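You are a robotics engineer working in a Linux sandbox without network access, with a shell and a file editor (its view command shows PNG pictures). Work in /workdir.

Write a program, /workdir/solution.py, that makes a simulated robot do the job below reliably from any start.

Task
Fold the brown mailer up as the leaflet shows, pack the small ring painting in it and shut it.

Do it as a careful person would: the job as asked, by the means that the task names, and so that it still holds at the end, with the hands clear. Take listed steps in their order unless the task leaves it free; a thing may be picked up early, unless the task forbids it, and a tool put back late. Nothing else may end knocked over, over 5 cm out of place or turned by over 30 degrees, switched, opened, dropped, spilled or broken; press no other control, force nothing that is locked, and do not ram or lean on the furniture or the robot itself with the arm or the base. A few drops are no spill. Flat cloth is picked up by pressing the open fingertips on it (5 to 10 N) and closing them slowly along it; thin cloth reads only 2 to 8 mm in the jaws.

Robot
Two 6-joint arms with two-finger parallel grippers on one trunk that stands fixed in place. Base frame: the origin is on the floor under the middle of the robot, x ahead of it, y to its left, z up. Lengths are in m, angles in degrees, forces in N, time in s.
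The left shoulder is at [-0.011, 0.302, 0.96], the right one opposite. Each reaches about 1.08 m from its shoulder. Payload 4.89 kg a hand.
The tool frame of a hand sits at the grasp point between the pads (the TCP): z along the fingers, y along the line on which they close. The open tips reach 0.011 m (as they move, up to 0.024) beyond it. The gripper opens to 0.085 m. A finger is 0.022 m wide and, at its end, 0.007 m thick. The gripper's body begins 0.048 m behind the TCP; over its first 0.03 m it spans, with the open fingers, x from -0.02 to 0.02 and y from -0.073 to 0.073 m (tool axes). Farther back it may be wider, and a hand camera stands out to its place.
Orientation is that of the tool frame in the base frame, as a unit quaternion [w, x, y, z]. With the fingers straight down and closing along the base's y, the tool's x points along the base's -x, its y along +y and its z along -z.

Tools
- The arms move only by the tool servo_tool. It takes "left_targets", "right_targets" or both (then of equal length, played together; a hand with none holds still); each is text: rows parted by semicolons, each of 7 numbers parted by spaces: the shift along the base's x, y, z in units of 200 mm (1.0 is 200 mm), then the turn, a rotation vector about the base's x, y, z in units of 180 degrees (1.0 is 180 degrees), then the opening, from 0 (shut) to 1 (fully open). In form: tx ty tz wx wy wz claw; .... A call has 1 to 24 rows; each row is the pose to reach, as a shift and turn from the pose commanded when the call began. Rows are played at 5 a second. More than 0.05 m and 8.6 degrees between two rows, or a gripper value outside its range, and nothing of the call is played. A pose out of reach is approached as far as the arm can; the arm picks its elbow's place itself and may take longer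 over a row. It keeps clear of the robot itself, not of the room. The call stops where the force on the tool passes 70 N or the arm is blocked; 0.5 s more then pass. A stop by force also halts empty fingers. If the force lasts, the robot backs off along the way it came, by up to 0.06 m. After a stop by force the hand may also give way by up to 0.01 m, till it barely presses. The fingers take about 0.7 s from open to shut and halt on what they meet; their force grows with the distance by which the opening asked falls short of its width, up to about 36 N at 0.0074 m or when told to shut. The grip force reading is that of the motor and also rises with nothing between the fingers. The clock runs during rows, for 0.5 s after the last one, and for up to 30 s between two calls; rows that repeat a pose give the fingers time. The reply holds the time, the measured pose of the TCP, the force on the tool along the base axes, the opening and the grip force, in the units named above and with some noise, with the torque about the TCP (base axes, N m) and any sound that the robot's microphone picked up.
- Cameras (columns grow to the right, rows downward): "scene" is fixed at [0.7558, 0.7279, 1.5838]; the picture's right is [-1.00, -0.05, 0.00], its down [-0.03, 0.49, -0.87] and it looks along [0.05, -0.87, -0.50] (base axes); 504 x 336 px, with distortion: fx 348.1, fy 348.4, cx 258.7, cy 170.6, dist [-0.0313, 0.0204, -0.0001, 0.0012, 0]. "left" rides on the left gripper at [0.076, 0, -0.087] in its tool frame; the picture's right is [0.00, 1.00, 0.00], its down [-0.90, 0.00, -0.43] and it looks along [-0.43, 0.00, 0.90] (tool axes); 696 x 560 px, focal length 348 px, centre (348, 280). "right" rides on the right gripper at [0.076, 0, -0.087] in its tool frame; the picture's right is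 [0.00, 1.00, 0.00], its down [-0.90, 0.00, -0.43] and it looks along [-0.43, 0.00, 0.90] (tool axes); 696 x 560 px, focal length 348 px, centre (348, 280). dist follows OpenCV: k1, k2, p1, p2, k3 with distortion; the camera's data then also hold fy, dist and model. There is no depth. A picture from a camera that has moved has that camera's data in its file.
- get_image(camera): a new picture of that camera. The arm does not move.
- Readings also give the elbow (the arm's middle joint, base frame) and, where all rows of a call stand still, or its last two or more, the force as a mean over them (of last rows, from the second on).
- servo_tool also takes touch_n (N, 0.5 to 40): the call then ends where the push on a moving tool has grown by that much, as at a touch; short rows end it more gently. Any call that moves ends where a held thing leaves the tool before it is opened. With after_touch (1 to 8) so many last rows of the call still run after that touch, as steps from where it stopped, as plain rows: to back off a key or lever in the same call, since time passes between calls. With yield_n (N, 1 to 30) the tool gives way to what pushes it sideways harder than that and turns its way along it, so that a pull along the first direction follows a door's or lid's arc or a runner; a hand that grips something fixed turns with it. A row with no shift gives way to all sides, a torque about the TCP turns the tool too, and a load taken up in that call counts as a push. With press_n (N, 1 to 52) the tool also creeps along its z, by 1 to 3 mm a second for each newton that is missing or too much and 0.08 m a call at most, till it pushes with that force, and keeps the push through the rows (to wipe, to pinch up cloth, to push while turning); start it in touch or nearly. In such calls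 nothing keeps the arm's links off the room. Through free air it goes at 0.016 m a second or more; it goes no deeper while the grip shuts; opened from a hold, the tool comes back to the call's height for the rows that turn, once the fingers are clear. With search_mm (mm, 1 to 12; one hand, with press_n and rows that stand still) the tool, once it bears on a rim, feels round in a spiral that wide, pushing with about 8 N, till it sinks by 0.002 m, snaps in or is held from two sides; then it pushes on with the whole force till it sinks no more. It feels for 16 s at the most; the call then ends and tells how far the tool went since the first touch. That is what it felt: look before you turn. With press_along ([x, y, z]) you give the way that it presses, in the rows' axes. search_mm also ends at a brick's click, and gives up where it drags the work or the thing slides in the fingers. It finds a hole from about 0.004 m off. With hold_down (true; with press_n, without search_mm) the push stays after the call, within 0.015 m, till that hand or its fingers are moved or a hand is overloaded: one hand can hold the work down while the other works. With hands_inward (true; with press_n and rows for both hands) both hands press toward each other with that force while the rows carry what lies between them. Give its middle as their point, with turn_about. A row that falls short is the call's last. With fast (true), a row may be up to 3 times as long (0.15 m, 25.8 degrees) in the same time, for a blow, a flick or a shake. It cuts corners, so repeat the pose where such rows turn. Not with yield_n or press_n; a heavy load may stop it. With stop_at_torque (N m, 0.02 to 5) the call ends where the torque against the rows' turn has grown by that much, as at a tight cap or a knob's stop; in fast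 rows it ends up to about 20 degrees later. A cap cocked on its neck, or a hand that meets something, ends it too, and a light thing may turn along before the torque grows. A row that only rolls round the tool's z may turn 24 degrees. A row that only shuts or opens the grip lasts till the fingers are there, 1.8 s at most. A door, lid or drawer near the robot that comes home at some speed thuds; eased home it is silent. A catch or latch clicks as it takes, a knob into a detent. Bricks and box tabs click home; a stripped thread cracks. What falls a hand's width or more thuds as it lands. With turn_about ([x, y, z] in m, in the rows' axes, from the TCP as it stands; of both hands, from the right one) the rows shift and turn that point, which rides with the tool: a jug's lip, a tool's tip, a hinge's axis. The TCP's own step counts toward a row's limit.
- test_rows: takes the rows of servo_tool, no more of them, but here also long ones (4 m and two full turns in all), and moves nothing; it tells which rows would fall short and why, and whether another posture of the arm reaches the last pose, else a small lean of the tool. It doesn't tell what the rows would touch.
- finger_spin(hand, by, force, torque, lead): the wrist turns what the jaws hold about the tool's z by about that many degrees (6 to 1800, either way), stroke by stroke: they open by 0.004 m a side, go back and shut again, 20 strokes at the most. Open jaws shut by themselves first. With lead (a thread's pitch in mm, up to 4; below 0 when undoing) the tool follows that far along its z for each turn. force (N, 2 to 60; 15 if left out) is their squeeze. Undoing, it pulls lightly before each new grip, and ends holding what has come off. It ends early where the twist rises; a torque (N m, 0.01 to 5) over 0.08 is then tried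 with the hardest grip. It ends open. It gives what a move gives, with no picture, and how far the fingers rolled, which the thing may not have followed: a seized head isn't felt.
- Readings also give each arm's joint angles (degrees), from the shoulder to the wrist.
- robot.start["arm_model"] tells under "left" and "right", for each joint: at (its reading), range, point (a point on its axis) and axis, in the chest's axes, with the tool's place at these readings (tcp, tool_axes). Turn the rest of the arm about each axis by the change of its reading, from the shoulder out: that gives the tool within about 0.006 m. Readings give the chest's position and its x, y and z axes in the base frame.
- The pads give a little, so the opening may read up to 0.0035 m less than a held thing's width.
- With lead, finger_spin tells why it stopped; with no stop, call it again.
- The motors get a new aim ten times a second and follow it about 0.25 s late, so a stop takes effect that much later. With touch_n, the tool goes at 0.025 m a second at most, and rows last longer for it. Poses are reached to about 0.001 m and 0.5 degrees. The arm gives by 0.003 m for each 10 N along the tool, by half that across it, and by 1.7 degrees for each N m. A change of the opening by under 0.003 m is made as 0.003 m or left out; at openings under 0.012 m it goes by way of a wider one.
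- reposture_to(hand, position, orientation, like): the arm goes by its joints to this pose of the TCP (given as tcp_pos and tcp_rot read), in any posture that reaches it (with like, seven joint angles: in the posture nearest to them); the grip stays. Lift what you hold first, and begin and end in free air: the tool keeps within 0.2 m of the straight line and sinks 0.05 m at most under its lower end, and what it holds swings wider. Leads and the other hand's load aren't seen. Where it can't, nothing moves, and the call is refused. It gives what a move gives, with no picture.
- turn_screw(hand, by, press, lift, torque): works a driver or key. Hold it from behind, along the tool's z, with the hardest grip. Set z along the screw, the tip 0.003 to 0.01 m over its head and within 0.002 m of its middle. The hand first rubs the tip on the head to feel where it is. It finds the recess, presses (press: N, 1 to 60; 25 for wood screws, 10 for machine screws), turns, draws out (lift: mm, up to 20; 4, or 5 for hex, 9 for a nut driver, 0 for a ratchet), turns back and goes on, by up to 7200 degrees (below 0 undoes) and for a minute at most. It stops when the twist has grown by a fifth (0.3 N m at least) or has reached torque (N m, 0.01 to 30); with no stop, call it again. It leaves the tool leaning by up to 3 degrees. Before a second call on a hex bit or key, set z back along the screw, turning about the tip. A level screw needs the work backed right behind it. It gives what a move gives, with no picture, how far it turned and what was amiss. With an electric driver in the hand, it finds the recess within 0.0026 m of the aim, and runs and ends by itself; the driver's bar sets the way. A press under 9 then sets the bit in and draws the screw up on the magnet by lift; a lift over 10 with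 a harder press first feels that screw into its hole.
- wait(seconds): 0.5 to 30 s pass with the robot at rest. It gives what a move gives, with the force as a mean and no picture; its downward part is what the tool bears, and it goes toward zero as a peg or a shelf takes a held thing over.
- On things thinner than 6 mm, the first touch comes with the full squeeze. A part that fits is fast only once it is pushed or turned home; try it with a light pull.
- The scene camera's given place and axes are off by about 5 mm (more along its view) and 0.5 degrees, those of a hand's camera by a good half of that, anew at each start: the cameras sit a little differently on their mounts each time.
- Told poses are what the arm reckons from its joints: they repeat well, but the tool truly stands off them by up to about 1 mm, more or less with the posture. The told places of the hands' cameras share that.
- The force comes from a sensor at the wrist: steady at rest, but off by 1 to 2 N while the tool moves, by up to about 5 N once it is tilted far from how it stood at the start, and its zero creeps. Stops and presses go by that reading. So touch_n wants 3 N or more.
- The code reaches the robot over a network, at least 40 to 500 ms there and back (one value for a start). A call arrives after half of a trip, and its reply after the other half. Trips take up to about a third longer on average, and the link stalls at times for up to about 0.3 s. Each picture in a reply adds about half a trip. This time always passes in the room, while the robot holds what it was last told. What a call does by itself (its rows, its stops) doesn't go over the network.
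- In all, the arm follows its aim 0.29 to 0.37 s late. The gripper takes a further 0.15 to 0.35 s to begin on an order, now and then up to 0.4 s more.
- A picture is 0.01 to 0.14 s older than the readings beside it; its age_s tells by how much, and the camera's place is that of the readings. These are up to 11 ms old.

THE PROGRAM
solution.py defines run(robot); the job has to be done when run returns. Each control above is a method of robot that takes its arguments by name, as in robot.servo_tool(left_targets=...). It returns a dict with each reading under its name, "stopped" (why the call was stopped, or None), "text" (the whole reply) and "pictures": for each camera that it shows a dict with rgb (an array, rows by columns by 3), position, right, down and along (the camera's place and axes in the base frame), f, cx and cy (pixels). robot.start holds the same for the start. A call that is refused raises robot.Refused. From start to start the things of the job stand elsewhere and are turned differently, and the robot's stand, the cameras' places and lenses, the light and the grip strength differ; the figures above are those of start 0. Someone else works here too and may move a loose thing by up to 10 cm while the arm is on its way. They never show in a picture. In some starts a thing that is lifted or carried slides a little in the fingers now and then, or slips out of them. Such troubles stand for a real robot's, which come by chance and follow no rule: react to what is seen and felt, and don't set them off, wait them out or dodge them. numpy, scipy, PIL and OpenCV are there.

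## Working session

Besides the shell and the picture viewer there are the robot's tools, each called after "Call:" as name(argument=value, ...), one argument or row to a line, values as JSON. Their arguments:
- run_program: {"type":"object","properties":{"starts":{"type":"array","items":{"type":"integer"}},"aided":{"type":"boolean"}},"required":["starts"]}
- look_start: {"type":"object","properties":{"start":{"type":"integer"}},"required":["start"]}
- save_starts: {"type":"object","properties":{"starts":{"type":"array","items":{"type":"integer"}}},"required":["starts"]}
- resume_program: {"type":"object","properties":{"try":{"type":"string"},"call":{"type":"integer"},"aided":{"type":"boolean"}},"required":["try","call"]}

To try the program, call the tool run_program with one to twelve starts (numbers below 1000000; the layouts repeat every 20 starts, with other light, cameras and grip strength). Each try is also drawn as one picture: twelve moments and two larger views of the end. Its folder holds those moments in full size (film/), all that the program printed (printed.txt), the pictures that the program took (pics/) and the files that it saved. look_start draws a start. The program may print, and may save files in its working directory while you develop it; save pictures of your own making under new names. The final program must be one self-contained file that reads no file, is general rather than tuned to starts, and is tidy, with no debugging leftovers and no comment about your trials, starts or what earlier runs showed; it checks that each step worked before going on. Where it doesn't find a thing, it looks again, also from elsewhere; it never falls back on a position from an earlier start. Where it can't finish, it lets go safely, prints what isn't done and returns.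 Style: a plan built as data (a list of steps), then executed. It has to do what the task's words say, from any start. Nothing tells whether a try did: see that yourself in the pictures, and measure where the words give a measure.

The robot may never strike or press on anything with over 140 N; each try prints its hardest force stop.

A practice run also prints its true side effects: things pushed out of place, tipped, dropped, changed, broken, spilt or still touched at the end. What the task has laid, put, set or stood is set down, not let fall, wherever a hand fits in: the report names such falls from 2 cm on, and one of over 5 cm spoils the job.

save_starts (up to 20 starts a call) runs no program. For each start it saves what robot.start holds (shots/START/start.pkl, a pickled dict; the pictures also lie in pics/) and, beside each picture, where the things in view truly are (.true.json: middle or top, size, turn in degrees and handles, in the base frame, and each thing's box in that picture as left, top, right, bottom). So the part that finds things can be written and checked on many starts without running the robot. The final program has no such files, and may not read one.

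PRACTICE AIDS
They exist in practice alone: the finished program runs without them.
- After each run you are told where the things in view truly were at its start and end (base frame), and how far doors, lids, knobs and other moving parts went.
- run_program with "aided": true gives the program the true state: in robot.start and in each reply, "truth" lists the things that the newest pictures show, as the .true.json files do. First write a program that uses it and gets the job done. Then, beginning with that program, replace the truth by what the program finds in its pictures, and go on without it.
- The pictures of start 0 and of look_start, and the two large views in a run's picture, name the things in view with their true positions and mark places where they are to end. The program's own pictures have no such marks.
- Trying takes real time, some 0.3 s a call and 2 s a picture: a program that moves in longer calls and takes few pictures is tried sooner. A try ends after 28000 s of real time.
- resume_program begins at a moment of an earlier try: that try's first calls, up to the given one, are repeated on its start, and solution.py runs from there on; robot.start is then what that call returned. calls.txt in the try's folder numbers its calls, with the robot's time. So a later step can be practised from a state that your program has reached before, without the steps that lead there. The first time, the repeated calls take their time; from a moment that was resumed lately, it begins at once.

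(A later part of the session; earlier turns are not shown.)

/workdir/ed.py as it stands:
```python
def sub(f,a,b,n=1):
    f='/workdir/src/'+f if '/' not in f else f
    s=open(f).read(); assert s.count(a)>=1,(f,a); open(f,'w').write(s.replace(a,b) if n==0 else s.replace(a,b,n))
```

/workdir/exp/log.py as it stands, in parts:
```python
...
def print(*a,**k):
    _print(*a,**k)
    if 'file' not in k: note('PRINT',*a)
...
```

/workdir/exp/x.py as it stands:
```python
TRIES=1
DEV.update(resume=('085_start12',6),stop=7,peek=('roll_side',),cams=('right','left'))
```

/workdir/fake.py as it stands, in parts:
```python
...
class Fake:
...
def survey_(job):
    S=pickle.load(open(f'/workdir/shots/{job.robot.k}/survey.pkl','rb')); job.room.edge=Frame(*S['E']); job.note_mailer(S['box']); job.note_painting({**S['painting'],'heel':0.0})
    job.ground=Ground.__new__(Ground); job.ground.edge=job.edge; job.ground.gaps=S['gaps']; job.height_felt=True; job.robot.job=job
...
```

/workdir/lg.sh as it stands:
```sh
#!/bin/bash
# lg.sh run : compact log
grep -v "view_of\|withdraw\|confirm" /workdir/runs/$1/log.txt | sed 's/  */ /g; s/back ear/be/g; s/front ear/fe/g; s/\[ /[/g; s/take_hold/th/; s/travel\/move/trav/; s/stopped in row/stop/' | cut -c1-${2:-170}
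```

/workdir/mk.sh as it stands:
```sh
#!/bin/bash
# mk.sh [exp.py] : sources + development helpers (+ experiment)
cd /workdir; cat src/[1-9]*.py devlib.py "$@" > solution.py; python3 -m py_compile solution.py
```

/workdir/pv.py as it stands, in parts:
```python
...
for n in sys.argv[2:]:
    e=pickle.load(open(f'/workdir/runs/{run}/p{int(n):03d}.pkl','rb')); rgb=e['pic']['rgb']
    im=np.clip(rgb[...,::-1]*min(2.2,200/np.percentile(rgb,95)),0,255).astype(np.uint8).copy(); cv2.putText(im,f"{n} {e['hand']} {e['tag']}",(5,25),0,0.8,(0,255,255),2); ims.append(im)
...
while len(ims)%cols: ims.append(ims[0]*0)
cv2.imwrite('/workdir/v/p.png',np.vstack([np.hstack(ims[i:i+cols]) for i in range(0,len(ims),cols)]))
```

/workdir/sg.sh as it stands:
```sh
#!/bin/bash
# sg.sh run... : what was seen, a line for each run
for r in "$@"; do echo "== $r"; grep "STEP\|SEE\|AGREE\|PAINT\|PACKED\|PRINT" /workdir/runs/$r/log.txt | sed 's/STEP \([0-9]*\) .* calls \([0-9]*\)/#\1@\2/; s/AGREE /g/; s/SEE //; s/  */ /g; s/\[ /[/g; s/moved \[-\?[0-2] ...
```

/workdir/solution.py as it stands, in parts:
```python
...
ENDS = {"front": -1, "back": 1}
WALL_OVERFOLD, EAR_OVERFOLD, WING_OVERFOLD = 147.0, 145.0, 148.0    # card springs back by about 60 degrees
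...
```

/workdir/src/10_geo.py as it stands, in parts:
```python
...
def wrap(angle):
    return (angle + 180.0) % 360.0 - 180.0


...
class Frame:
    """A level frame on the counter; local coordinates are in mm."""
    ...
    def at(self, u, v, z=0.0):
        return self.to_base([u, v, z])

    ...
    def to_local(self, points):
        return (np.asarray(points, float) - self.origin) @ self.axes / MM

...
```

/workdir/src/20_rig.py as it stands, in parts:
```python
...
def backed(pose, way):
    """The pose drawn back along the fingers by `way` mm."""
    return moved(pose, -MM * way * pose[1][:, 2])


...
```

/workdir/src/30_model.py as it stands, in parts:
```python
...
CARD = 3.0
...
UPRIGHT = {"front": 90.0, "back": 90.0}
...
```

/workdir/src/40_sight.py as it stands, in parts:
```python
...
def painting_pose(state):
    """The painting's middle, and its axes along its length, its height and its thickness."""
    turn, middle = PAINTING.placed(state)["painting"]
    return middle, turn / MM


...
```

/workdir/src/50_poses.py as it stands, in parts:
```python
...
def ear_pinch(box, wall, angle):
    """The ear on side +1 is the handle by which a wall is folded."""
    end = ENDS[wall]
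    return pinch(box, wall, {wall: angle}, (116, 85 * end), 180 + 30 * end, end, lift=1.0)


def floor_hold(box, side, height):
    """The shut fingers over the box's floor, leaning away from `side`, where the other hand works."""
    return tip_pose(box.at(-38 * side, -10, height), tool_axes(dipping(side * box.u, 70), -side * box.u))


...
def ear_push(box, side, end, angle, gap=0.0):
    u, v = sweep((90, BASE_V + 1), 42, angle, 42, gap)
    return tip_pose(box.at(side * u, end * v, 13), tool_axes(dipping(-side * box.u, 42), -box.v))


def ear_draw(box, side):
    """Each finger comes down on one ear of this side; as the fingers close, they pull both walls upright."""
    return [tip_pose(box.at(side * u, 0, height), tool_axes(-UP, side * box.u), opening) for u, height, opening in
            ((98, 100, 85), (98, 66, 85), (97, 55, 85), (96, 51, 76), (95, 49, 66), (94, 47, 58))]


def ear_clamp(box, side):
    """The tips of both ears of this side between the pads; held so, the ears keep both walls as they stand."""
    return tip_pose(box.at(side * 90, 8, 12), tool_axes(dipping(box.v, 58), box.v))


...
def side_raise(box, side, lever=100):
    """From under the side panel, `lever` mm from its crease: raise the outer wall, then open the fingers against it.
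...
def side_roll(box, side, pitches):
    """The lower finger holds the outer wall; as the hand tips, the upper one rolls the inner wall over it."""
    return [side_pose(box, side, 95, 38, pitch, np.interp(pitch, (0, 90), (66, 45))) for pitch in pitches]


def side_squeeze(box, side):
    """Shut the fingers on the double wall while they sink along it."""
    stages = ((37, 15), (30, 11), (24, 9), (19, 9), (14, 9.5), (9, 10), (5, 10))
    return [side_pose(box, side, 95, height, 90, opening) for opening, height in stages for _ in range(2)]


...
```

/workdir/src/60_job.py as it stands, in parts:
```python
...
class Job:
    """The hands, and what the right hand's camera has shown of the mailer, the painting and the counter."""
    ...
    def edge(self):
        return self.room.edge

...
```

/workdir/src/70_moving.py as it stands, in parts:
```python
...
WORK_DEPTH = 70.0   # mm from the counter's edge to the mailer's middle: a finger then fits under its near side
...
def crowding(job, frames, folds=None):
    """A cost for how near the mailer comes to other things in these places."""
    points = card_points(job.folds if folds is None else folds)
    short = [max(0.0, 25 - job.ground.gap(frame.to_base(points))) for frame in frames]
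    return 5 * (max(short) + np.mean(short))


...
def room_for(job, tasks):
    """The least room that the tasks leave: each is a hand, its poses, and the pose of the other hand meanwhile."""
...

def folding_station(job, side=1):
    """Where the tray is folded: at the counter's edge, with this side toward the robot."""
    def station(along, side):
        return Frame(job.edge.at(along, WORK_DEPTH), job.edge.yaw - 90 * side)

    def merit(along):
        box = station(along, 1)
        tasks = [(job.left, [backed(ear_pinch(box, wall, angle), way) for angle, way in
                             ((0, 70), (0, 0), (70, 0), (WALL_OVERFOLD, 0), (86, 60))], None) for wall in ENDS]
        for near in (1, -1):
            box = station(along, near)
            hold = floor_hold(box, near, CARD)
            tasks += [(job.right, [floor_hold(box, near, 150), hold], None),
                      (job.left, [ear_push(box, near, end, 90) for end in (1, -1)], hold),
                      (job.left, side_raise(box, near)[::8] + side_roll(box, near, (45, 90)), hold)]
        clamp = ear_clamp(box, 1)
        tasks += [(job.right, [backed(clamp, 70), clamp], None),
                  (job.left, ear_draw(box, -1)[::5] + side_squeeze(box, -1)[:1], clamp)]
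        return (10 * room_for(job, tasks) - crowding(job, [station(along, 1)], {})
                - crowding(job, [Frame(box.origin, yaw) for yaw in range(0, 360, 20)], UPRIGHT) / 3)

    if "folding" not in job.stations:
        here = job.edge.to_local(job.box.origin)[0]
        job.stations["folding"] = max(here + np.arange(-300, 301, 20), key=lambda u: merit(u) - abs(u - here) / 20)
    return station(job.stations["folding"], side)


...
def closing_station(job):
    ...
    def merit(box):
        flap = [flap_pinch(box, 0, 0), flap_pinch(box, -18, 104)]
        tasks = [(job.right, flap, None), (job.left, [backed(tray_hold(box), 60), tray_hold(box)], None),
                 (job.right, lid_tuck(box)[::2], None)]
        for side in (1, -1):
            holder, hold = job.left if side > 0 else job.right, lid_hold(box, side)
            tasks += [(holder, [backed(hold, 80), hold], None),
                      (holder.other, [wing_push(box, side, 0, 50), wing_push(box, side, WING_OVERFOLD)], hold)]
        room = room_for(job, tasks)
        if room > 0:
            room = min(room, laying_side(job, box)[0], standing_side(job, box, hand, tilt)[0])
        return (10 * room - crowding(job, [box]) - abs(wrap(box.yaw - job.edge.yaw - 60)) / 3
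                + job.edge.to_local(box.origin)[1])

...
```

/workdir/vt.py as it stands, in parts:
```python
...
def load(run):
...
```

```bash
cd /workdir && cat > t.py <<'E'
from fake import *
def table(k,rng):
    r=Fake(k); r.k=k; r.notes=[]; job=Job(r); survey_(job)
    print(k,'left base',job.edge.to_local(job.left.arm.base).round(0),'right',job.edge.to_local(job.right.arm.base).round(0),'box',job.edge.to_local(job.box.origin).round(0),round(wrap(job.box.yaw-job.edge.yaw)),'painting',job.edge.to_local(painting_pose(job.painting)[0]).round(0))
    st=lambda along,side: Frame(job.edge.at(along, WORK_DEPTH), job.edge.yaw - 90 * side)
    for along in rng:
        box=st(along,1)
        tasks=[(job.left,[backed(ear_pinch(box,wall,angle),way)],None) for wall in ENDS for angle,way in ((0,70),(0,0),(70,0),(WALL_OVERFOLD,0),(86,60))]
        for near in (1,-1):
            box=st(along,near); hold=floor_hold(box,near,CARD)
            tasks+=[(job.right,[floor_hold(box,near,150),hold],None),(job.left,[ear_push(box,near,end,90) for end in (1,-1)],hold),(job.left,side_raise(box,near)[::8]+side_roll(box,near,(45,90)),hold)]
        clamp=ear_clamp(box,1)
        tasks+=[(job.right,[backed(clamp,70),clamp],None),(job.left,ear_draw(box,-1)[::5]+side_squeeze(box,-1)[:1],clamp)]
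        print(along,' '.join('%3.0f'%max(-99,room_for(job,[t])) for t in tasks),'crowd %.0f %.0f'%(crowding(job,[st(along,1)],{}),crowding(job,[Frame(box.origin,yaw) for yaw in range(0,360,20)],UPRIGHT)/3))
table(18,range(-80,121,20)); table(9,range(-100,701,50))
E
./py t.py
```

```text
18 left base [   0. -829.   49.] right [ 594. -236.   49.] box [ 76. 141.   0.] -35 painting [-244.  140.   56.]
-80   3   9  15  15  15  15  15  15  15  15  15  15   5  15  15   4  15   2 crowd 300 79
-60   4  11  15  15  15  15  15  15  15  15  15  15   5  15  15   4  15   2 crowd 145 75
-40   6  12  15  15  15  15  15  15  15  15  15  15   5  15  15   4  15   2 crowd 0 72
-20   7  14  15  15  15  15  15  15  15  15  15  15   5  15  15   4  15   2 crowd 0 71
0   9  15  15  15  15  12  15  15  15  15  15  15   5  15  15   4  15   2 crowd 0 68
20  10  15  15  15  15   5  15  15  15  15  15  15   5  15  15   4  15   2 crowd 0 45
40  12  15  15  15  15  -2  15  15  15  15  15  15   5  15  15   4  15   2 crowd 0 9
60  14  15  15  15  15  -9  15  15  15  15  15  15   5  15  15   4  15   2 crowd 0 0
80  15  15  15  15  15 -16  15  15  15  15  15  15   5  15  15   4  15   2 crowd 0 0
100  15  15  15  15  15 -22  10  15  15  15  15  15   5  15  15   4  15   2 crowd 0 0
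120  15  15  15  15  15 -22   3  15  15  15  15  15   5  15  15   4  15   2 crowd 0 0
9 left base [  -0. -511.   49.] right [ 840. -517.   49.] box [427. 171.   0.] 33 painting [ 81. 241.  56.]
-100  14   3  13   2   6   4  -4   4   6  -4 -99  13 -99 -99  13 -99 -99  15 crowd 300 78
-50  13   1   8   1   2  -5  -9   6   2  -4 -99  11 -99 -99  12 -99 -99  15 crowd 300 78
0  11  -2   4   4  -2  -8  -6   9   2  -2 -99  11 -99 -99  11 -99 -99  15 crowd 300 79
50  10  -7   2   9  -4  -1   1  13   4   3 -99  12 -99 -99  12 -99 -99  15 crowd 300 80
100   7  -9   2  15  -4   6   7  15   6   8 -99  13 -99 -99  13 -99 -99  15 crowd 300 82
150   2  -3   3  15  -2   1  10  15   8  13 -99  15 -99 -99  15 -99  15   2 crowd 300 77
200  -6   3   6  15   3  -3   6  15  11  15 -99  15 -99 -99  15 -99  15   2 crowd 300 70
250 -21   3  10  15   8  -6   1  15  15  15 -99  15 -99 -99  15 -99  15   2 crowd 101 67
300 -19  -0  15  15  14  -9  -2  15  15  15 -99  15 -99 -99  15 -25  15   2 crowd 0 38
350   1  -5  15  15  15  -8  -5  15  15  15 -99  15 -25 -99  15 -25  15   2 crowd 0 0
400   6 -10  15  12  15  -6  -8  15  15  15 -99  15 -25 -99  15 -25  15   2 crowd 0 0
450  -4  -4  15  10  15  -5 -10  15  15  15  12  15 -25  12  15 -25  15   2 crowd 113 0
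500  -9   2  15   8  15  -3  -8  15  15  15  10  15 -25   9  15 -25  15   2 crowd 300 0
550  -1   8  15   7  15  -2  -7  15  15  15   7  15 -25   6  15 -25  15   2 crowd 300 64
600   6  14  15   6  15 -99 -99  15  15  15   4  15 -25   2  15 -25  15   2 crowd 300 73
650  12  15  15   6  15 -99 -99  15  15  15  -0  15 -25  -2  15 -25  15   2 crowd 300 80
700  15  15  15   6  15 -99 -99  15  15  15  -4   7 -25  -5   7 -25  15   2 crowd 300 99
```

```bash
cd /workdir && cat > e_.py <<'E'
from ed import *
sub('70_moving.py','''def folding_station(job, side=1):''','''def worth(room):
    """What room is worth against other costs: the first few degrees count most."""
    return min(10 * room, 100 * room - 180)


def folding_station(job, side=1):''')
sub('70_moving.py','(10 * room_for(job, tasks) - crowding','(worth(room_for(job, tasks)) - crowding')
sub('70_moving.py','(10 * room - crowding','(worth(room) - crowding')
E
./py e_.py; ./py fake.py 18; echo "TRIES=3" > exp/x.py; ./mk.sh exp/log.py exp/x.py
```

```text
18 t=578 calls 249 pics 40 cpu 7 (34,49,-69)g73 (15,70,-90)g86 (15,69,90)g43 (15,69,-90)g137 (165,70,60)g189 Pr40/50 | 12:arms 19 slack 28 counter 38
```

Call:
run_program(
  starts=[12,13,18,1],
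  aided=true,
)

```text
start 12: the program ran to its end; ended at 851 s after 328 calls; force stops 0; side effects: none; picture: runs/089_start12/film.png
truly, at the start (base frame, m): brown mailer middle [0.741, -0.333, 0.913], turned -137.0 degrees; small ring painting middle [0.89, -0.107, 0.967], turned 119.0 degrees; brown mailer inside top [0.744, -0.336, 0.914], turned -137.0 degrees; brown mailer right front ear middle [0.597, -0.349, 0.913], turned to -0.0 degrees (shut 90.0, open 0.0); brown mailer right inner wall middle [0.61, -0.455, 0.913], turned to 0.0 degrees (shut 90.0, open 0.0); brown mailer right wall top middle [0.632, -0.435, 0.913], turned to -0.0 degrees (shut 90.0, open 0.0); brown mailer right outer wall middle [0.654, -0.415, 0.913], turned to -0.0 degrees (shut 90.0, open 0.0); brown mailer front wall middle [0.682, -0.269, 0.913], turned to -0.0 degrees (shut 90.0, open 0.0); brown mailer right back ear middle [0.715, -0.476, 0.913], turned to -0.0 degrees (shut 90.0, open 0.0)
truly, at the end (base frame, m): brown mailer middle [0.582, -0.333, 0.912], turned -74.0 degrees; small ring painting middle [0.588, -0.313, 0.922], turned 106.0 degrees; brown mailer inside top [0.586, -0.332, 0.914], turned -74.0 degrees; brown mailer left wall top middle [0.557, -0.246, 0.965], turned to 93.2 degrees (shut 90.0, open 0.0); brown mailer left front ear middle [0.524, -0.256, 0.938], turned to 89.5 degrees (shut 90.0, open 0.0); brown mailer left outer wall middle [0.556, -0.243, 0.939], turned to 89.5 degrees (shut 90.0, open 0.0); brown mailer left lid wing middle [0.558, -0.254, 0.944], turned to 88.8 degrees (shut 90.0, open 0.0); brown mailer left inner wall middle [0.558, -0.25, 0.939], turned to 86.0 degrees (shut 90.0, open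 0.0); brown mailer front wall middle [0.522, -0.35, 0.939], turned to 89.2 degrees (shut 90.0, open 0.0); brown mailer lid middle [0.582, -0.333, 0.963], turned to 90.8 degrees (shut 90.0, open 0.0); brown mailer back wall middle [0.64, -0.316, 0.939], turned to 91.2 degrees (shut 90.0, open 0.0); brown mailer right lid wing middle [0.604, -0.413, 0.944], turned to 88.8 degrees (shut 90.0, open 0.0); brown mailer right wall top middle [0.607, -0.42, 0.965], turned to 93.1 degrees (shut 90.0, open 0.0); brown mailer right front ear middle [0.573, -0.429, 0.938], turned to 89.5 degrees (shut 90.0, open 0.0); brown mailer right inner wall middle [0.606, -0.416, 0.939], turned to 86.1 degrees (shut 90.0, open 0.0); brown mailer right outer wall middle [0.608, -0.423, 0.939], turned to 89.5 degrees (shut 90.0, open 0.0)
truly, parts that move: brown mailer right front ear turns from 90 (shut) to 0 (open) degrees: -0 at the start, -9.2 to 141 on the way, 89.5 at the end; brown mailer right inner wall turns from 90 (shut) to 0 (open) degrees: 0 at the start, -0.6 to 108.6 on the way, 86.1 at the end; brown mailer right wall top turns from 90 (shut) to 0 (open) degrees: -0 at the start, -0.9 to 99.6 on the way, 93.1 at the end; brown mailer right outer wall turns from 90 (shut) to 0 (open) degrees: -0 at the start, -3.5 to 90.5 on the way, 89.5 at the end; brown mailer front wall turns from 90 (shut) to 0 (open) degrees: -0 at the start, -0.2 to 141.7 on the way, 89.2 at the end; brown mailer right back ear turns from 90 (shut) to 0 (open) degrees: -0 at the start, -8 to 142.2 on the way, 89.6 at the end; brown mailer back wall turns from 90 (shut) to 0 (open) degrees: -0.1 at the start, -0.1 to 141.5 on the way, 91.2 at the end; brown mailer right lid wing turns from 90 (shut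) to 0 (open) degrees: 0 at the start, 0 to 138.2 on the way, 88.8 at the end
draw the blank to the counter's edge: it has not worked
stand the painting in the box: the left hand was stopped (out of reach)
The mailer is folded, packed and shut.

start 13: the program ran to its end; ended at 866 s after 348 calls; force stops 0; side effects: none; picture: runs/089_start13/film.png
truly, at the start (base frame, m): brown mailer middle [0.849, -0.273, 0.913], turned 97.0 degrees; small ring painting middle [1.049, -0.051, 0.967], turned 98.0 degrees; brown mailer inside top [0.845, -0.273, 0.914], turned 97.0 degrees; brown mailer tuck flap middle [0.594, -0.306, 0.912], turned to 0.0 degrees (shut 90.0, open 0.0); brown mailer lid middle [0.676, -0.296, 0.913], turned to 0.0 degrees (shut 90.0, open 0.0); brown mailer left lid wing middle [0.687, -0.396, 0.913], turned to 0.0 degrees (shut 90.0, open 0.0); brown mailer right lid wing middle [0.661, -0.195, 0.913], turned to 0.0 degrees (shut 90.0, open 0.0)
truly, at the end (base frame, m): brown mailer middle [0.616, -0.287, 0.912], turned -76.0 degrees; small ring painting middle [0.62, -0.265, 0.922], turned 104.0 degrees; brown mailer inside top [0.62, -0.286, 0.914], turned -76.0 degrees; brown mailer left wall top middle [0.595, -0.199, 0.965], turned to 94.0 degrees (shut 90.0, open 0.0); brown mailer left lid wing middle [0.593, -0.208, 0.956], turned to 88.4 degrees (shut 90.0, open 0.0); brown mailer left outer wall middle [0.594, -0.196, 0.939], turned to 89.5 degrees (shut 90.0, open 0.0); brown mailer left back ear middle [0.627, -0.191, 0.937], turned to 89.6 degrees (shut 90.0, open 0.0); brown mailer lid middle [0.617, -0.287, 0.975], turned to 79.3 degrees (shut 90.0, open 0.0); brown mailer tuck flap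 middle [0.56, -0.301, 0.962], turned to 98.4 degrees (shut 90.0, open 0.0); brown mailer front wall middle [0.556, -0.302, 0.939], turned to 89.9 degrees (shut 90.0, open 0.0); brown mailer back wall middle [0.675, -0.272, 0.939], turned to 91.4 degrees (shut 90.0, open 0.0); brown mailer right lid wing middle [0.632, -0.368, 0.956], turned to 88.4 degrees (shut 90.0, open 0.0); brown mailer right wall top middle [0.638, -0.375, 0.965], turned to 93.3 degrees (shut 90.0, open 0.0); brown mailer right inner wall middle [0.637, -0.371, 0.939], turned to 85.9 degrees (shut 90.0, open 0.0); brown mailer right front ear middle [0.605, -0.383, 0.938], turned to 89.5 degrees (shut 90.0, open 0.0); brown mailer right outer wall middle [0.639, -0.378, 0.939], turned to 89.5 degrees (shut 90.0, open 0.0)
truly, parts that move: brown mailer tuck flap turns from 90 (shut) to 0 (open) degrees: 0 at the start, -0.2 to 121.5 on the way, 98.4 at the end; brown mailer lid turns from 90 (shut) to 0 (open) degrees: 0 at the start, -11 to 79.6 on the way, 79.3 at the end; brown mailer left lid wing turns from 90 (shut) to 0 (open) degrees: 0 at the start, 0 to 145.5 on the way, 88.4 at the end; brown mailer right lid wing turns from 90 (shut) to 0 (open) degrees: 0 at the start, 0 to 139.9 on the way, 88.4 at the end; brown mailer back wall turns from 90 (shut) to 0 (open) degrees: -0.1 at the start, -0.1 to 141.2 on the way, 91.4 at the end; brown mailer left back ear turns from 90 (shut) to 0 (open) degrees: -0 at the start, -10.9 to 140.1 on the way, 89.6 at the end; brown mailer left outer wall turns from 90 (shut) to 0 (open) degrees: -0 at the start, -2.1 to 90.5 on the way, 89.5 at the end; brown mailer left wall top turns from 90 (shut) to 0 (open) degrees: -0 at the start, -0 to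 99.5 on the way, 94 at the end
stand the painting in the box: it has not worked
shut the lid: it has not worked
shut the lid: it has not worked
shut the lid: it has not worked
Not done: shut the lid

start 18: the program ran to its end; ended at 683 s after 297 calls; force stops 0; side effects: none; picture: runs/089_start18/film.png
truly, at the start (base frame, m): brown mailer middle [0.693, -0.32, 0.913], turned -170.0 degrees; small ring painting middle [0.917, -0.093, 0.967], turned 31.0 degrees; brown mailer inside top [0.693, -0.324, 0.914], turned -170.0 degrees; brown mailer right back ear middle [0.593, -0.426, 0.913], turned to -0.0 degrees (shut 90.0, open 0.0); brown mailer right wall top middle [0.545, -0.346, 0.913], turned to -0.0 degrees (shut 90.0, open 0.0); brown mailer right outer wall middle [0.575, -0.341, 0.913], turned to -0.0 degrees (shut 90.0, open 0.0); brown mailer right inner wall middle [0.516, -0.351, 0.913], turned to 0.0 degrees (shut 90.0, open 0.0); brown mailer right lid wing middle [0.624, -0.511, 0.913], turned to 0.0 degrees (shut 90.0, open 0.0); brown mailer back wall middle [0.708, -0.407, 0.913], turned to -0.1 degrees (shut 90.0, open 0.0); brown mailer lid middle [0.723, -0.492, 0.913], turned to 0.0 degrees (shut 90.0, open 0.0); brown mailer right front ear middle [0.562, -0.255, 0.913], turned to -0.0 degrees (shut 90.0, open 0.0); brown mailer front wall middle [0.677, -0.233, 0.913], turned to -0.0 degrees (shut 90.0, open 0.0); brown mailer tuck flap middle [0.738, -0.573, 0.912], turned to 0.0 degrees (shut 90.0, open 0.0); brown mailer left back ear middle [0.823, -0.385, 0.913], turned to -0.0 degrees (shut 90.0, open 0.0); brown mailer left lid wing middle [0.823, -0.476, 0.913], turned to 0.0 degrees (shut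 90.0, open 0.0); brown mailer left outer wall middle [0.811, -0.299, 0.913], turned to -0.0 degrees (shut 90.0, open 0.0)
truly, at the end (base frame, m): brown mailer middle [0.624, -0.293, 0.912], turned -74.0 degrees; small ring painting middle [0.636, -0.291, 0.922], turned 106.0 degrees; brown mailer inside top [0.628, -0.292, 0.914], turned -74.0 degrees; brown mailer left wall top middle [0.599, -0.206, 0.965], turned to 92.5 degrees (shut 90.0, open 0.0); brown mailer left front ear middle [0.566, -0.216, 0.938], turned to 89.5 degrees (shut 90.0, open 0.0); brown mailer left outer wall middle [0.598, -0.203, 0.939], turned to 89.5 degrees (shut 90.0, open 0.0); brown mailer left inner wall middle [0.6, -0.21, 0.939], turned to 86.7 degrees (shut 90.0, open 0.0); brown mailer left lid wing middle [0.6, -0.214, 0.944], turned to 88.8 degrees (shut 90.0, open 0.0); brown mailer front wall middle [0.564, -0.31, 0.939], turned to 89.1 degrees (shut 90.0, open 0.0); brown mailer lid middle [0.624, -0.293, 0.963], turned to 90.9 degrees (shut 90.0, open 0.0); brown mailer back wall middle [0.682, -0.276, 0.939], turned to 91.3 degrees (shut 90.0, open 0.0); brown mailer right wall top middle [0.649, -0.379, 0.965], turned to 92.5 degrees (shut 90.0, open 0.0); brown mailer right front ear middle [0.616, -0.389, 0.938], turned to 89.5 degrees (shut 90.0, open 0.0); brown mailer right inner wall middle [0.648, -0.376, 0.939], turned to 86.7 degrees (shut 90.0, open 0.0); brown mailer right outer wall middle [0.65, -0.383, 0.939], turned to 89.5 degrees (shut 90.0, open 0.0); brown mailer right back ear middle [0.681, -0.37, 0.937], turned to 89.5 degrees (shut 90.0, open 0.0)
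truly, parts that move: brown mailer right back ear turns from 90 (shut) to 0 (open) degrees: -0 at the start, -7.5 to 141.4 on the way, 89.5 at the end; brown mailer right wall top turns from 90 (shut) to 0 (open) degrees: -0 at the start, -0.9 to 99.5 on the way, 92.5 at the end; brown mailer right outer wall turns from 90 (shut) to 0 (open) degrees: -0 at the start, -3.4 to 90.5 on the way, 89.5 at the end; brown mailer right inner wall turns from 90 (shut) to 0 (open) degrees: 0 at the start, -0.6 to 108.6 on the way, 86.7 at the end; brown mailer right lid wing turns from 90 (shut) to 0 (open) degrees: 0 at the start, 0 to 141.7 on the way, 88.8 at the end; brown mailer back wall turns from 90 (shut) to 0 (open) degrees: -0.1 at the start, -0.1 to 141.2 on the way, 91.3 at the end; brown mailer lid turns from 90 (shut) to 0 (open) degrees: 0 at the start, -10.9 to 90.9 on the way, 90.9 at the end; brown mailer right front ear turns from 90 (shut) to 0 (open) degrees: -0 at the start, -6.6 to 140.4 on the way, 89.5 at the end
The mailer is folded, packed and shut.

start 1: the program ran to its end; ended at 803 s after 341 calls; force stops 0; side effects: none; picture: runs/089_start1/film.png
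truly, at the start (base frame, m): brown mailer middle [0.75, -0.334, 0.913], turned -161.0 degrees; small ring painting middle [0.91, -0.098, 0.967], turned -101.0 degrees; brown mailer inside top [0.752, -0.338, 0.914], turned -161.0 degrees; brown mailer right inner wall middle [0.581, -0.393, 0.913], turned to 0.0 degrees (shut 90.0, open 0.0); brown mailer right wall top middle [0.609, -0.384, 0.913], turned to -0.0 degrees (shut 90.0, open 0.0); brown mailer right back ear middle [0.669, -0.455, 0.913], turned to -0.0 degrees (shut 90.0, open 0.0); brown mailer right outer wall middle [0.637, -0.374, 0.913], turned to -0.0 degrees (shut 90.0, open 0.0); brown mailer right lid wing middle [0.713, -0.534, 0.913], turned to 0.0 degrees (shut 90.0, open 0.0); brown mailer right front ear middle [0.611, -0.291, 0.913], turned to -0.0 degrees (shut 90.0, open 0.0)
truly, at the end (base frame, m): brown mailer left wall top middle [0.548, -0.257, 0.965], turned to 90.6 degrees (shut 90.0, open 0.0); brown mailer left outer wall middle [0.547, -0.254, 0.939], turned to 89.5 degrees (shut 90.0, open 0.0); brown mailer left lid wing middle [0.549, -0.265, 0.944], turned to 88.8 degrees (shut 90.0, open 0.0); brown mailer lid middle [0.574, -0.343, 0.963], turned to 90.8 degrees (shut 90.0, open 0.0); brown mailer front wall middle [0.514, -0.361, 0.939], turned to 89.1 degrees (shut 90.0, open 0.0); brown mailer back wall middle [0.632, -0.326, 0.939], turned to 91.4 degrees (shut 90.0, open 0.0); brown mailer right wall top middle [0.599, -0.43, 0.965], turned to 91.8 degrees (shut 90.0, open 0.0); brown mailer right inner wall middle [0.598, -0.426, 0.939], turned to 87.4 degrees (shut 90.0, open 0.0); brown mailer right outer wall middle [0.6, -0.433, 0.939], turned to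 89.5 degrees (shut 90.0, open 0.0); picture holder middle [0.91, -0.098, 0.928], turned -101.0 degrees
truly, parts that move: brown mailer right inner wall turns from 90 (shut) to 0 (open) degrees: 0 at the start, -0.8 to 108.8 on the way, 87.4 at the end; brown mailer right wall top turns from 90 (shut) to 0 (open) degrees: -0 at the start, -1.1 to 99.5 on the way, 91.8 at the end; brown mailer right back ear turns from 90 (shut) to 0 (open) degrees: -0 at the start, -9.5 to 141.7 on the way, 89.5 at the end; brown mailer right outer wall turns from 90 (shut) to 0 (open) degrees: -0 at the start, -3.9 to 90.5 on the way, 89.5 at the end; brown mailer right lid wing turns from 90 (shut) to 0 (open) degrees: 0 at the start, 0 to 137.7 on the way, 88.8 at the end; brown mailer right front ear turns from 90 (shut) to 0 (open) degrees: -0 at the start, -7 to 140.2 on the way, 89.5 at the end; brown mailer back wall turns from 90 (shut) to 0 (open) degrees: -0.1 at the start, -0.1 to 141.6 on the way, 91.4 at the end; brown mailer lid turns from 90 (shut) to 0 (open) degrees: 0 at the start, -9.9 to 90.8 on the way, 90.8 at the end
draw the blank to the counter's edge: it has not worked
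fold the other two ears in: the mailer is no longer where it was
shut the lid: it has not worked
shut the lid: it has not worked
The mailer is folded, packed and shut.
```

```bash
cd /workdir; ./sg.sh 089_start12 089_start13 089_start18 089_start1
```

```text
== 089_start12
#0@0 PAINT 57% err [-1.4 -0.3 -2.7] y0.2 tilt 90#1@8 g98% 91% err [0.8 1.2 -0.1] y0.1 moved [-15. 30.] y0 PRINT draw the blank to the counter's edge: it has not worked 95% err [0.8 0.9 -0.1] y0.1 95% err [0.9 1.1 -0.1] y0.1 moved [1. 7.] y-0 #2@32 g99% 91% err [0. 1.3 -0.1] y0.0 g96% 91% err [-1.4 1.3 -0.1] y-0.2 g99% 87% err [-1.5 0.8 -0.1] y0.1 g97% 89% err [-1.2 1.6 -0.1] y-0.0 moved [-2. -2.] y2 front 82/82#3@74 g99% 87% err [-1.5 1. -0.1] y-0.2 back 80/80 front 82/82#4@85 g96% 87% err [-1.7 1. -0.1] y-0.3 fe+ 79/82 be+ 81/82 front 78/78 back 76/76#5@106 g39% 91% err [1.2 -1. -0.1] y0.0 front 78/78 back 68/68 fe+ 81/82 be+ 82/82 g73% 83% err [1.4 -1. -0.1] y-0.0 fe- 80/83 be- 80/81 front 78/78 back 75/74 fe+ 82/82 be+ 82/82#6@139 g82% 88% err [1.3 -0.4 -0.1] y0.0 fe+ 82/82 be+ 82/82#7@169 g65% 91% err [-1.5 1.5 -0.1] y-0.1 moved [-4. 2.] y0 fe+ 82/82 be+ 82/82 g75% 92% err [-2. 0.3 -0.1] y0.1 #8@207 g66% 78% err [2.2 -0.5 -0.1] y0.1 moved [3. -1.] y0 PAINT 54% err [-1.5 0.2 -0.1] y0.5 tilt 90 g94%PRINT stand the painting in the box: the left hand was stopped (out of reach) 54% err [2.3 0.2 -0.1] y0.3 54% err [2.3 0.2 -0.1] y0.3 70% err [1.4 -0.2 -0.1] y-0.1 PACKED lean 108 heel 0 err [-19.1 0.7 -0.2] y-0.0 tilt 70#9@241 g96% 56% err [2.2 0.4 -0.1] y0.6 moved [1. 4.] y1 PACKED lean 0 heel 0 err [-2.5 0. 0.4] y-0.2 tilt 0#10@257 g44% 87% err [2.1 -0.2 -0.1] y0.1 wing+ 81/80#11@271 g30% 88% err [2. -0.6 -0.1] y0.2 wing+ 81/80 wing- 84/86#12@286 g57% g49% 86% err [1.7 -0.6 -0.1] y0.2 flap 55/54 wing+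 80 wing- 84/86#13@306 g57% 87% err [2.4 -1.3 -0.1] y0.1 moved [1. -6.] y-0 lid 88/91 flap 90/89 wing+ 80/89 wing- 84/89 71% err [1.5 4.6 -0.1] y0.0 moved [-1. 6.] y-0 lid 86/91 flap 90/89 wing+ 80/89 wing- 84/89PRINT The mailer is folded, packed and shut.
== 089_start13
#0@0 PAINT 50% err [-0.2 -0.8 -1.1] y-1.1 tilt 90#1@8 g98% 80% err [-0.6 -0.3 0.1] y-0.1 moved [-21. -17.] y1 #2@19 g97% 88% err [-0.9 0.4 0.1] y0.2 g97% 91% err [-0.4 0.8 0.1] y-0.0 moved [-2. -2.] y2 front 81/82#3@41 g99% 89% err [-0.9 0.3 0.1] y0.3 back 80/80 front 81/81#4@52 g98% 85% err [-0.8 0.4 0.1] y0.2 fe+ 80/81 be+ 80/83 front 77/78 back 75/75#5@73 g50% 79% err [1.1 -0.4 0.1] y0.0 front 78/77 back 68/68 fe+ 80/81 be+ 80/82 g78% 83% err [1. -0.5 0.1] y-0.1 fe- 80/83 be- 80/81 front 78/77 back 74/74 fe+ 81/81 be+ 80/82#6@106 g83% 94% err [0.9 0.1 0.1] y-0.1 fe+ 81/81 be+ 80/83#7@136 g69% 89% err [-1.2 0.5 0.1] y0.0 fe+ 81/81 be+ 80/83 g71% 88% err [-1.2 -0.5 0.1] y-0.1 #8@173 g72% 88% err [2.2 -1. 0.1] y0.4 moved [4. -1.] y0 PAINT 55% err [-0.5 -0. 0.1] y-0.8 tilt 90 g95% 52% err [1.8 1.2 0.1] y0.3 53% err [1.8 1.2 0.1] y0.3 65% err [1.3 0.7 0.1] y0.1 PACKED NonePRINT stand the painting in the box: it has not worked 51% err [1.9 1.1 0.1] y0.2 51% err [1.9 1.1 0.1] y0.2 66% err [1. 0.6 0.1] y0.0 PACKED lean 108 heel 0 err [-21.3 0.1 0. ] y-0.9 tilt 70#9@208 g90% 57% err [1.5 0.8 0.1] y0.2 moved [1. 6.] y0 PACKED lean 0 heel 0 err [-4.7 -0.4 0.6] y0.3 tilt 0#10@224 g53% 85% err [1.6 -0.9 0.1] y0.4 wing+ 82/81#11@238 g28% 87% err [1.4 0.5 0.1] y0.0 wing+ 82/81 wing- 84/85#12@253 g49% g50% 84% err [1.3 -1.6 0.1] y0.6 flap 57/54 wing+ 82 wing- 84/84#13@273 g56% 92% err [1.7 0.6 0.1] y0.1 lid 86/79 flap 88/98 wing+ 82/88 wing- 84/88 90% err [0.7 1.1 0.1] y0.4 lid 81/79 flap 90/98 wing+ 81/88 wing- 84/88PRINT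 shut the lid: it has not worked 90% err [1.5 0.8 0.1] y0.4 lid 87/79 flap 89/98 wing+ 81/88 wing- 84/88 94% err [0.7 0.8 0.1] y0.3 lid 81/79 flap 90/98 wing+ 80/88 wing- 84/88 82% err [1.7 -0.3 0.1] y0.2 moved [1. -14.] y-0 lid 88/79 flap 88/98 wing+ 80/88 wing- 84/88 96% err [0.9 0.4 0.1] y0.2 lid 81/79 flap 90/98 wing+ 80/88 wing- 84/88PRINT shut the lid: it has not worked 89% err [1.6 0. 0.1] y0.3 lid 90/79 flap 90/98 wing+ 80/88 wing- 84/88 93% err [0.8 0.4 0.1] y0.2 lid 81/79 flap 90/98 wing+ 79/88 wing- 84/88 86% err [1.4 0.3 0.1] y-0.1 moved [3. -14.] y-2 lid 87/79 flap 88/98 wing+ 79/88 wing- 84/88 93% err [1. 0.2 0.1] y0.1 lid 81/79 flap 90/98 wing+ 79/88 wing- 84/88PRINT shut the lid: it has not workedPRINT Not done: shut the lid
== 089_start18
#0@0 PAINT 39% err [0.3 -0.3 1.4] y-0.4 tilt 90#1@8 g99% 94% err [0. -0. 0.2] y-0.1 moved [-15. 15.] y-0 #2@19 g98% 93% err [0.1 0.3 0.2] y-0.1 g99% 90% err [-0.1 0.4 0.2] y0.0 g98% 88% err [-0. 0.2 0.2] y-0.1 moved [-3. -2.] y2 front 82/81#3@48 g98% 82% err [-0.4 -0. 0.2] y0.1 back 80/79 front 81/81#4@59 g96% 87% err [-0.3 0. 0.2] y-0.0 fe+ 80/81 be+ 80/82 front 78/78 back 76/76#5@80 g38% 89% err [0.2 -0.2 0.2] y-0.1 front 79/78 back 68/68 fe+ 81/81 be+ 82/81 g49% 87% err [0.2 -0.1 0.2] y-0.2 fe- 78/82 be- 80/81 front 77/77 back 74/74 fe+ 82/81 be+ 82/81#6@113 g79% 96% err [0.4 0. 0.2] y-0.3 fe+ 82/81 be+ 82/82#7@143 g69% 88% err [-0.5 1. 0.2] y-0.0 fe+ 82/81 be+ 82/82 g77% 94% err [-0.8 0.1 0.2] y0.1 #8@180 g60% 80% err [0.4 0.3 0.2] y-0.0 PAINT 39% err [0.9 -0.4 0.2] y-0.4 tilt 90 g85% 65% err [0.5 0.7 0.2] y0.2 PACKED lean 108 heel 0 err [1. 1.1 0.1] y0.1 tilt 69#9@208 g85% 54% err [0.5 0.6 0.2] y0.3 moved [0. 5.] y0 53% err [0.5 0.7 0.2] y0.3 moved [0. 5.] y0 70% err [-0.6 0.5 0.2] y-0.0 moved [-1. 5.] y-0 PACKED lean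 0 heel 0 err [0.3 1.4 0.7] y0.0 tilt 0#10@226 g49% 75% err [0.9 -0.3 0.2] y0.3 wing+ 83/82#11@239 g53% 77% err [0.5 -0.2 0.2] y0.4 wing+ 83/82 wing- 84/84#12@254 g50% g47% 81% err [0.9 -0. 0.2] y-0.0 flap 56/53 wing+ 82 wing- 83/84#13@274 g56% 80% err [0.6 -1.3 0.2] y0.1 moved [-0. -4.] y0 lid 90/91 flap 92/89 wing+ 82/89 wing- 83/89 59% err [-0.4 7.3 0.2] y-0.2 moved [-1. 9.] y-0 lid 85/91 flap 90/89 wing+ 83/89 wing- 83/89PRINT The mailer is folded, packed and shut.
== 089_start1
#0@0 PAINT 55% err [-1.2 -0.5 -0.5] y-0.3 tilt 90#1@8 g100% 95% err [-0.5 -0.3 -0.4] y0.1 moved [-28. 33.] y1 PRINT draw the blank to the counter's edge: it has not worked 95% err [-0.4 -0.3 -0.4] y0.1 95% err [-0.6 0.2 -0.4] y-0.0 moved [-3. 10.] y-0 #2@31 g99% 93% err [-0.5 -0.2 -0.4] y0.1 g98% 90% err [-0.3 -1. -0.4] y0.3 g98% 90% err [-0.3 -0.5 -0.4] y0.1 front 81/82#3@62 g97% 87% err [-0.7 -0.4 -0.4] y0.5 back 80/80 front 81/81#4@73 g93% 85% err [-0.9 -0.4 -0.4] y0.2 fe+ 80/81 be+ 80/83 front 78/78 back 76/76#5@94 g21%PRINT fold the other two ears in: the mailer is no longer where it was 85% err [-0.9 -0.3 -0.4] y0.2 fe- -2/-1 be- -1 front 78/78 back 76/76 fe+ 79/81 be+ 80/83 91% err [0.4 0.2 -0.4] y0.1 moved [3. -1.] y-0 front 78/78 back 68/68 fe+ 80/81 be+ 81/82 87% err [0.3 0. -0.4] y0.2 fe- 80/83 be- 80/80 front 79/78 back 73/73 fe+ 81/81 be+ 81/82#6@131 g76% 92% err [0.5 0.9 -0.4] y0.1 fe+ 81/81 be+ 81/83#7@161 g76% 87% err [-0.7 -0.2 -0.4] y0.2 moved [-3. 1.] y0 fe+ 81/81 be+ 81/82 g75% 96% err [-1.1 -0.8 -0.4] y0.2 #8@198 g50% 81% err [1.1 0.5 -0.4] y0.3 moved [4. -1.] y0 PAINT 51% err [-1. -0.1 -0.4] y0.1 tilt 90 g88% 64% err [1.2 1.2 -0.4] y0.4 PACKED lean 108 heel 0 err [0.8 -1.5 -0.5] y0.3 tilt 111#9@225 g92% 54% err [0.6 2.1 -0.4] y0.4 moved [0. 4.] y0 55% err [0.6 2.2 -0.4]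 y0.4 moved [0. 4.] y0 PACKED lean 0 heel 0 err [-0.3 1. 0.1] y0.4 tilt 180#10@241 g47% 84% err [1.1 1.1 -0.4] y0.5 wing+ 80/80#11@254 g45% 83% err [1. 0.4 -0.4] y0.1 wing+ 80/80 wing- 84/84#12@269 g44% g41% 83% err [1. 0.7 -0.4] y0.6 flap 55/53 wing+ 80 wing- 83/84#13@289 g56% 93% err [1.3 -0. -0.4] y0.6 moved [0. -6.] y0 lid 89/91 flap 90/89 wing+ 80/89 wing- 83/89 61% err [0.6 8.8 -0.4] y0.4 moved [-1. 9.] y-0 lid 83/91 flap 90/89 wing+ 80/89 wing- 83/89PRINT shut the lid: it has not worked 89% err [1.2 -0. -0.4] y0.5 moved [1. -9.] y0 lid 87/91 flap 90/89 wing+ 80/89 wing- 83/89 65% err [0.8 9.3 -0.4] y0.4 moved [-0. 9.] y-0 lid 84/91 flap 90/89 wing+ 80/89 wing- 83/89 93% err [1.5 0.2 -0.4] y0.5 moved [1. -9.] y0 lid 86/91 flap 88/89 wing+ 80/89 wing- 83/89 66% err [0.3 9.5 -0.4] y0.5 moved [-1. 9.] y-0 lid 84/91 flap 89/89 wing+ 81/89 wing- 83/89PRINT shut the lid: it has not worked 93% err [1.4 0.3 -0.4] y0.5 moved [1. -9.] y0 lid 88/91 flap 87/89 wing+ 81/89 wing- 83/89 72% err [0.9 0.5 -0.4] y0.6 lid 88/91 flap 91/89 wing+ 81/89 wing- 83/89PRINT The mailer is folded, packed and shut.
```

```bash
cd /workdir && for r in 089_start12 089_start13; do ./lg.sh $r 200 | sed -n '/STEP 8/,/STEP 9/p' | tail -n +9 | grep -v "SEE\|AGREE"; done; grep -n " pic " runs/089_start1/log.txt | tail -3
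```

```text
 pic 31 look 
 pic 32 look_for_painting 
 pic 33 look_for_painting 
 PAINT 54% lean 90 heel 0 err [-1.5 0.2 -0.1] y0.5 tilt 90
 222 t587 l th/close_in/travel [-241.4 212.8 124.4] w49.9 [1.8 -0.4 -1.1] 
 223 t592 l th/close_in/travel [-218.7 334.2 138.8] w49.9 [1.1 -0.2 -1.1] 
 225 t596 l close_in/approach/touch [-175.7 345.1 84.7] w49.9 [1.4 -0.6 -0.8] 
 226 t598 l th/shut_on/grip [-173.8 345.7 82.4] w16.7 [1.5 -0.3 -0.6] 
 227 t600 l stand_painting/move [-173.6 345.2 112.1] w16.7 [1.2 -0.2 -2.9] 
 228 t602 l stand_painting/move [-173.5 345.6 142.1] w16.7 [0.9 0.2 -3.1] 
 229 t608 l stand_painting/travel [-69.4 -53.2 146.4] w16.7 [0.3 0. -1.7] 
 230 t610 l stand_painting/travel [-37.9 -35.6 146.6] w16.7 [0.7 -0.5 -2.1] 
 231 t611 l stand_painting/move [-38.1 -53.6 101.1] w16.7 [1.8 -0.6 -3.2] left hand out of reach:row 3 (row 3: the arm would meet the other arm; short by 0.004 m and 1.0 degrees) 
 232 t614 l stand_painting/touch [-38.2 -54.7 72.6] w16.7 [1.4 -0.7 -1.2] stop 1 (left: 
 233 t616 l stand_painting/let_go/grip [-38.8 -54.9 73.4] w33.7 [1.3 -0.4 -1.6] 
 234 t618 l stand_painting/let_go/move [-96.8 -75.5 138.2] w33.7 [1.7 -1. -1.8] 
 235 t619 l stand_painting/move [-130.2 -95. 138.9] w33.7 [2.3 0. -1.5] left hand out of reach:row 2 (row 2: the arm would meet the other arm; short by 0.041 m and 0.0 degrees) 
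PRINT stand the painting in the box: the left hand was stopped (out of reach)
 pic 35 look 
 pic 36 look 
 PACKED lean 108 heel 0 err [-19.1 0.7 -0.2] y-0.0 tilt 70
STEP 9 lay the painting flat calls 241
 pic 25 look 
 pic 26 look_for_painting 
 pic 27 look_for_painting 
 PAINT 55% lean 90 heel 0 err [-0.5 -0. 0.1] y-0.8 tilt 90
 188 t497 l th/close_in/travel [-244.3 268.3 110.9] w84.7 [1.2 1.8 -2. ] 
 189 t502 l th/close_in/travel [-221.4 425.2 111. ] w84.7 [1.6 2.1 -1.8] 
 191 t506 l close_in/approach/touch [-158.2 442.5 87.3] w84.7 [1.2 2.7 -1.7] 
 192 t509 l th/shut_on/grip [-145.8 446.1 82.7] w16.7 [1.6 2.6 -1.1] 
 193 t510 l stand_painting/move [-145.9 446.4 112.3] w16.7 [2.1 3.1 -3.7] 
 194 t512 l stand_painting/move [-145.7 446. 141.6] w16.7 [1.8 3. -3.6] 
 195 t518 l stand_painting/travel [-38.5 -35. 147. ] w16.7 [1.5 3.4 -2.9] 
 196 t520 l stand_painting/move [-38.6 -55.1 98.8] w16.7 [1.8 3. -3. ] 
 197 t522 l stand_painting/touch [-38.3 -54.9 72.6] w16.7 [2.4 3.1 -1.6] stop 1 (left: 
 198 t524 l stand_painting/let_go/grip [-39.3 -55. 73. ] w34.0 [2.1 2.9 -2.1] 
 199 t526 l stand_painting/let_go/move [-123.4 -64.7 102.1] w34.0 [2.3 3.1 -2.6] 
 200 t527 l stand_painting/move [-228.2 -124.3 102.9] w34.0 [2.1 3.1 -2.2] 
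 pic 29 look 
 pic 30 look 
 PACKED None
PRINT stand the painting in the box: it has not worked
 pic 31 look 
 pic 32 look 
 PACKED lean 108 heel 0 err [-21.3 0.1 0. ] y-0.9 tilt 70
STEP 9 lay the painting flat calls 208
402: pic 49 lid_down 
406: pic 50 look 
409: pic 51 lid_down 
```

```bash
cd /workdir && cat > pm.py <<'E'
import sys,pickle,cv2,numpy as np
# pm.py run:n ... : centre crops
ims=[]
for a in sys.argv[1:]:
    run,n=a.split(':'); e=pickle.load(open(f'/workdir/runs/{run}/p{int(n):03d}.pkl','rb')); rgb=e['pic']['rgb']
    im=np.clip(rgb[...,::-1]*min(2.2,200/np.percentile(rgb,95)),0,255).astype(np.uint8)[40:360,140:560].copy(); cv2.putText(im,f"{run[9:]}:{n} {e['tag']}",(5,18),0,0.55,(0,255,255),1); ims.append(im)
cols=min(3,len(ims))
while len(ims)%cols: ims.append(ims[0]*0)
cv2.imwrite('/workdir/v/p.png',np.vstack([np.hstack(ims[i:i+cols]) for i in range(0,len(ims),cols)]))
E
./py pm.py 089_start12:36 089_start13:30 089_start13:32 089_start13:44 089_start1:49 089_start1:51
```

```text
(no output)
```

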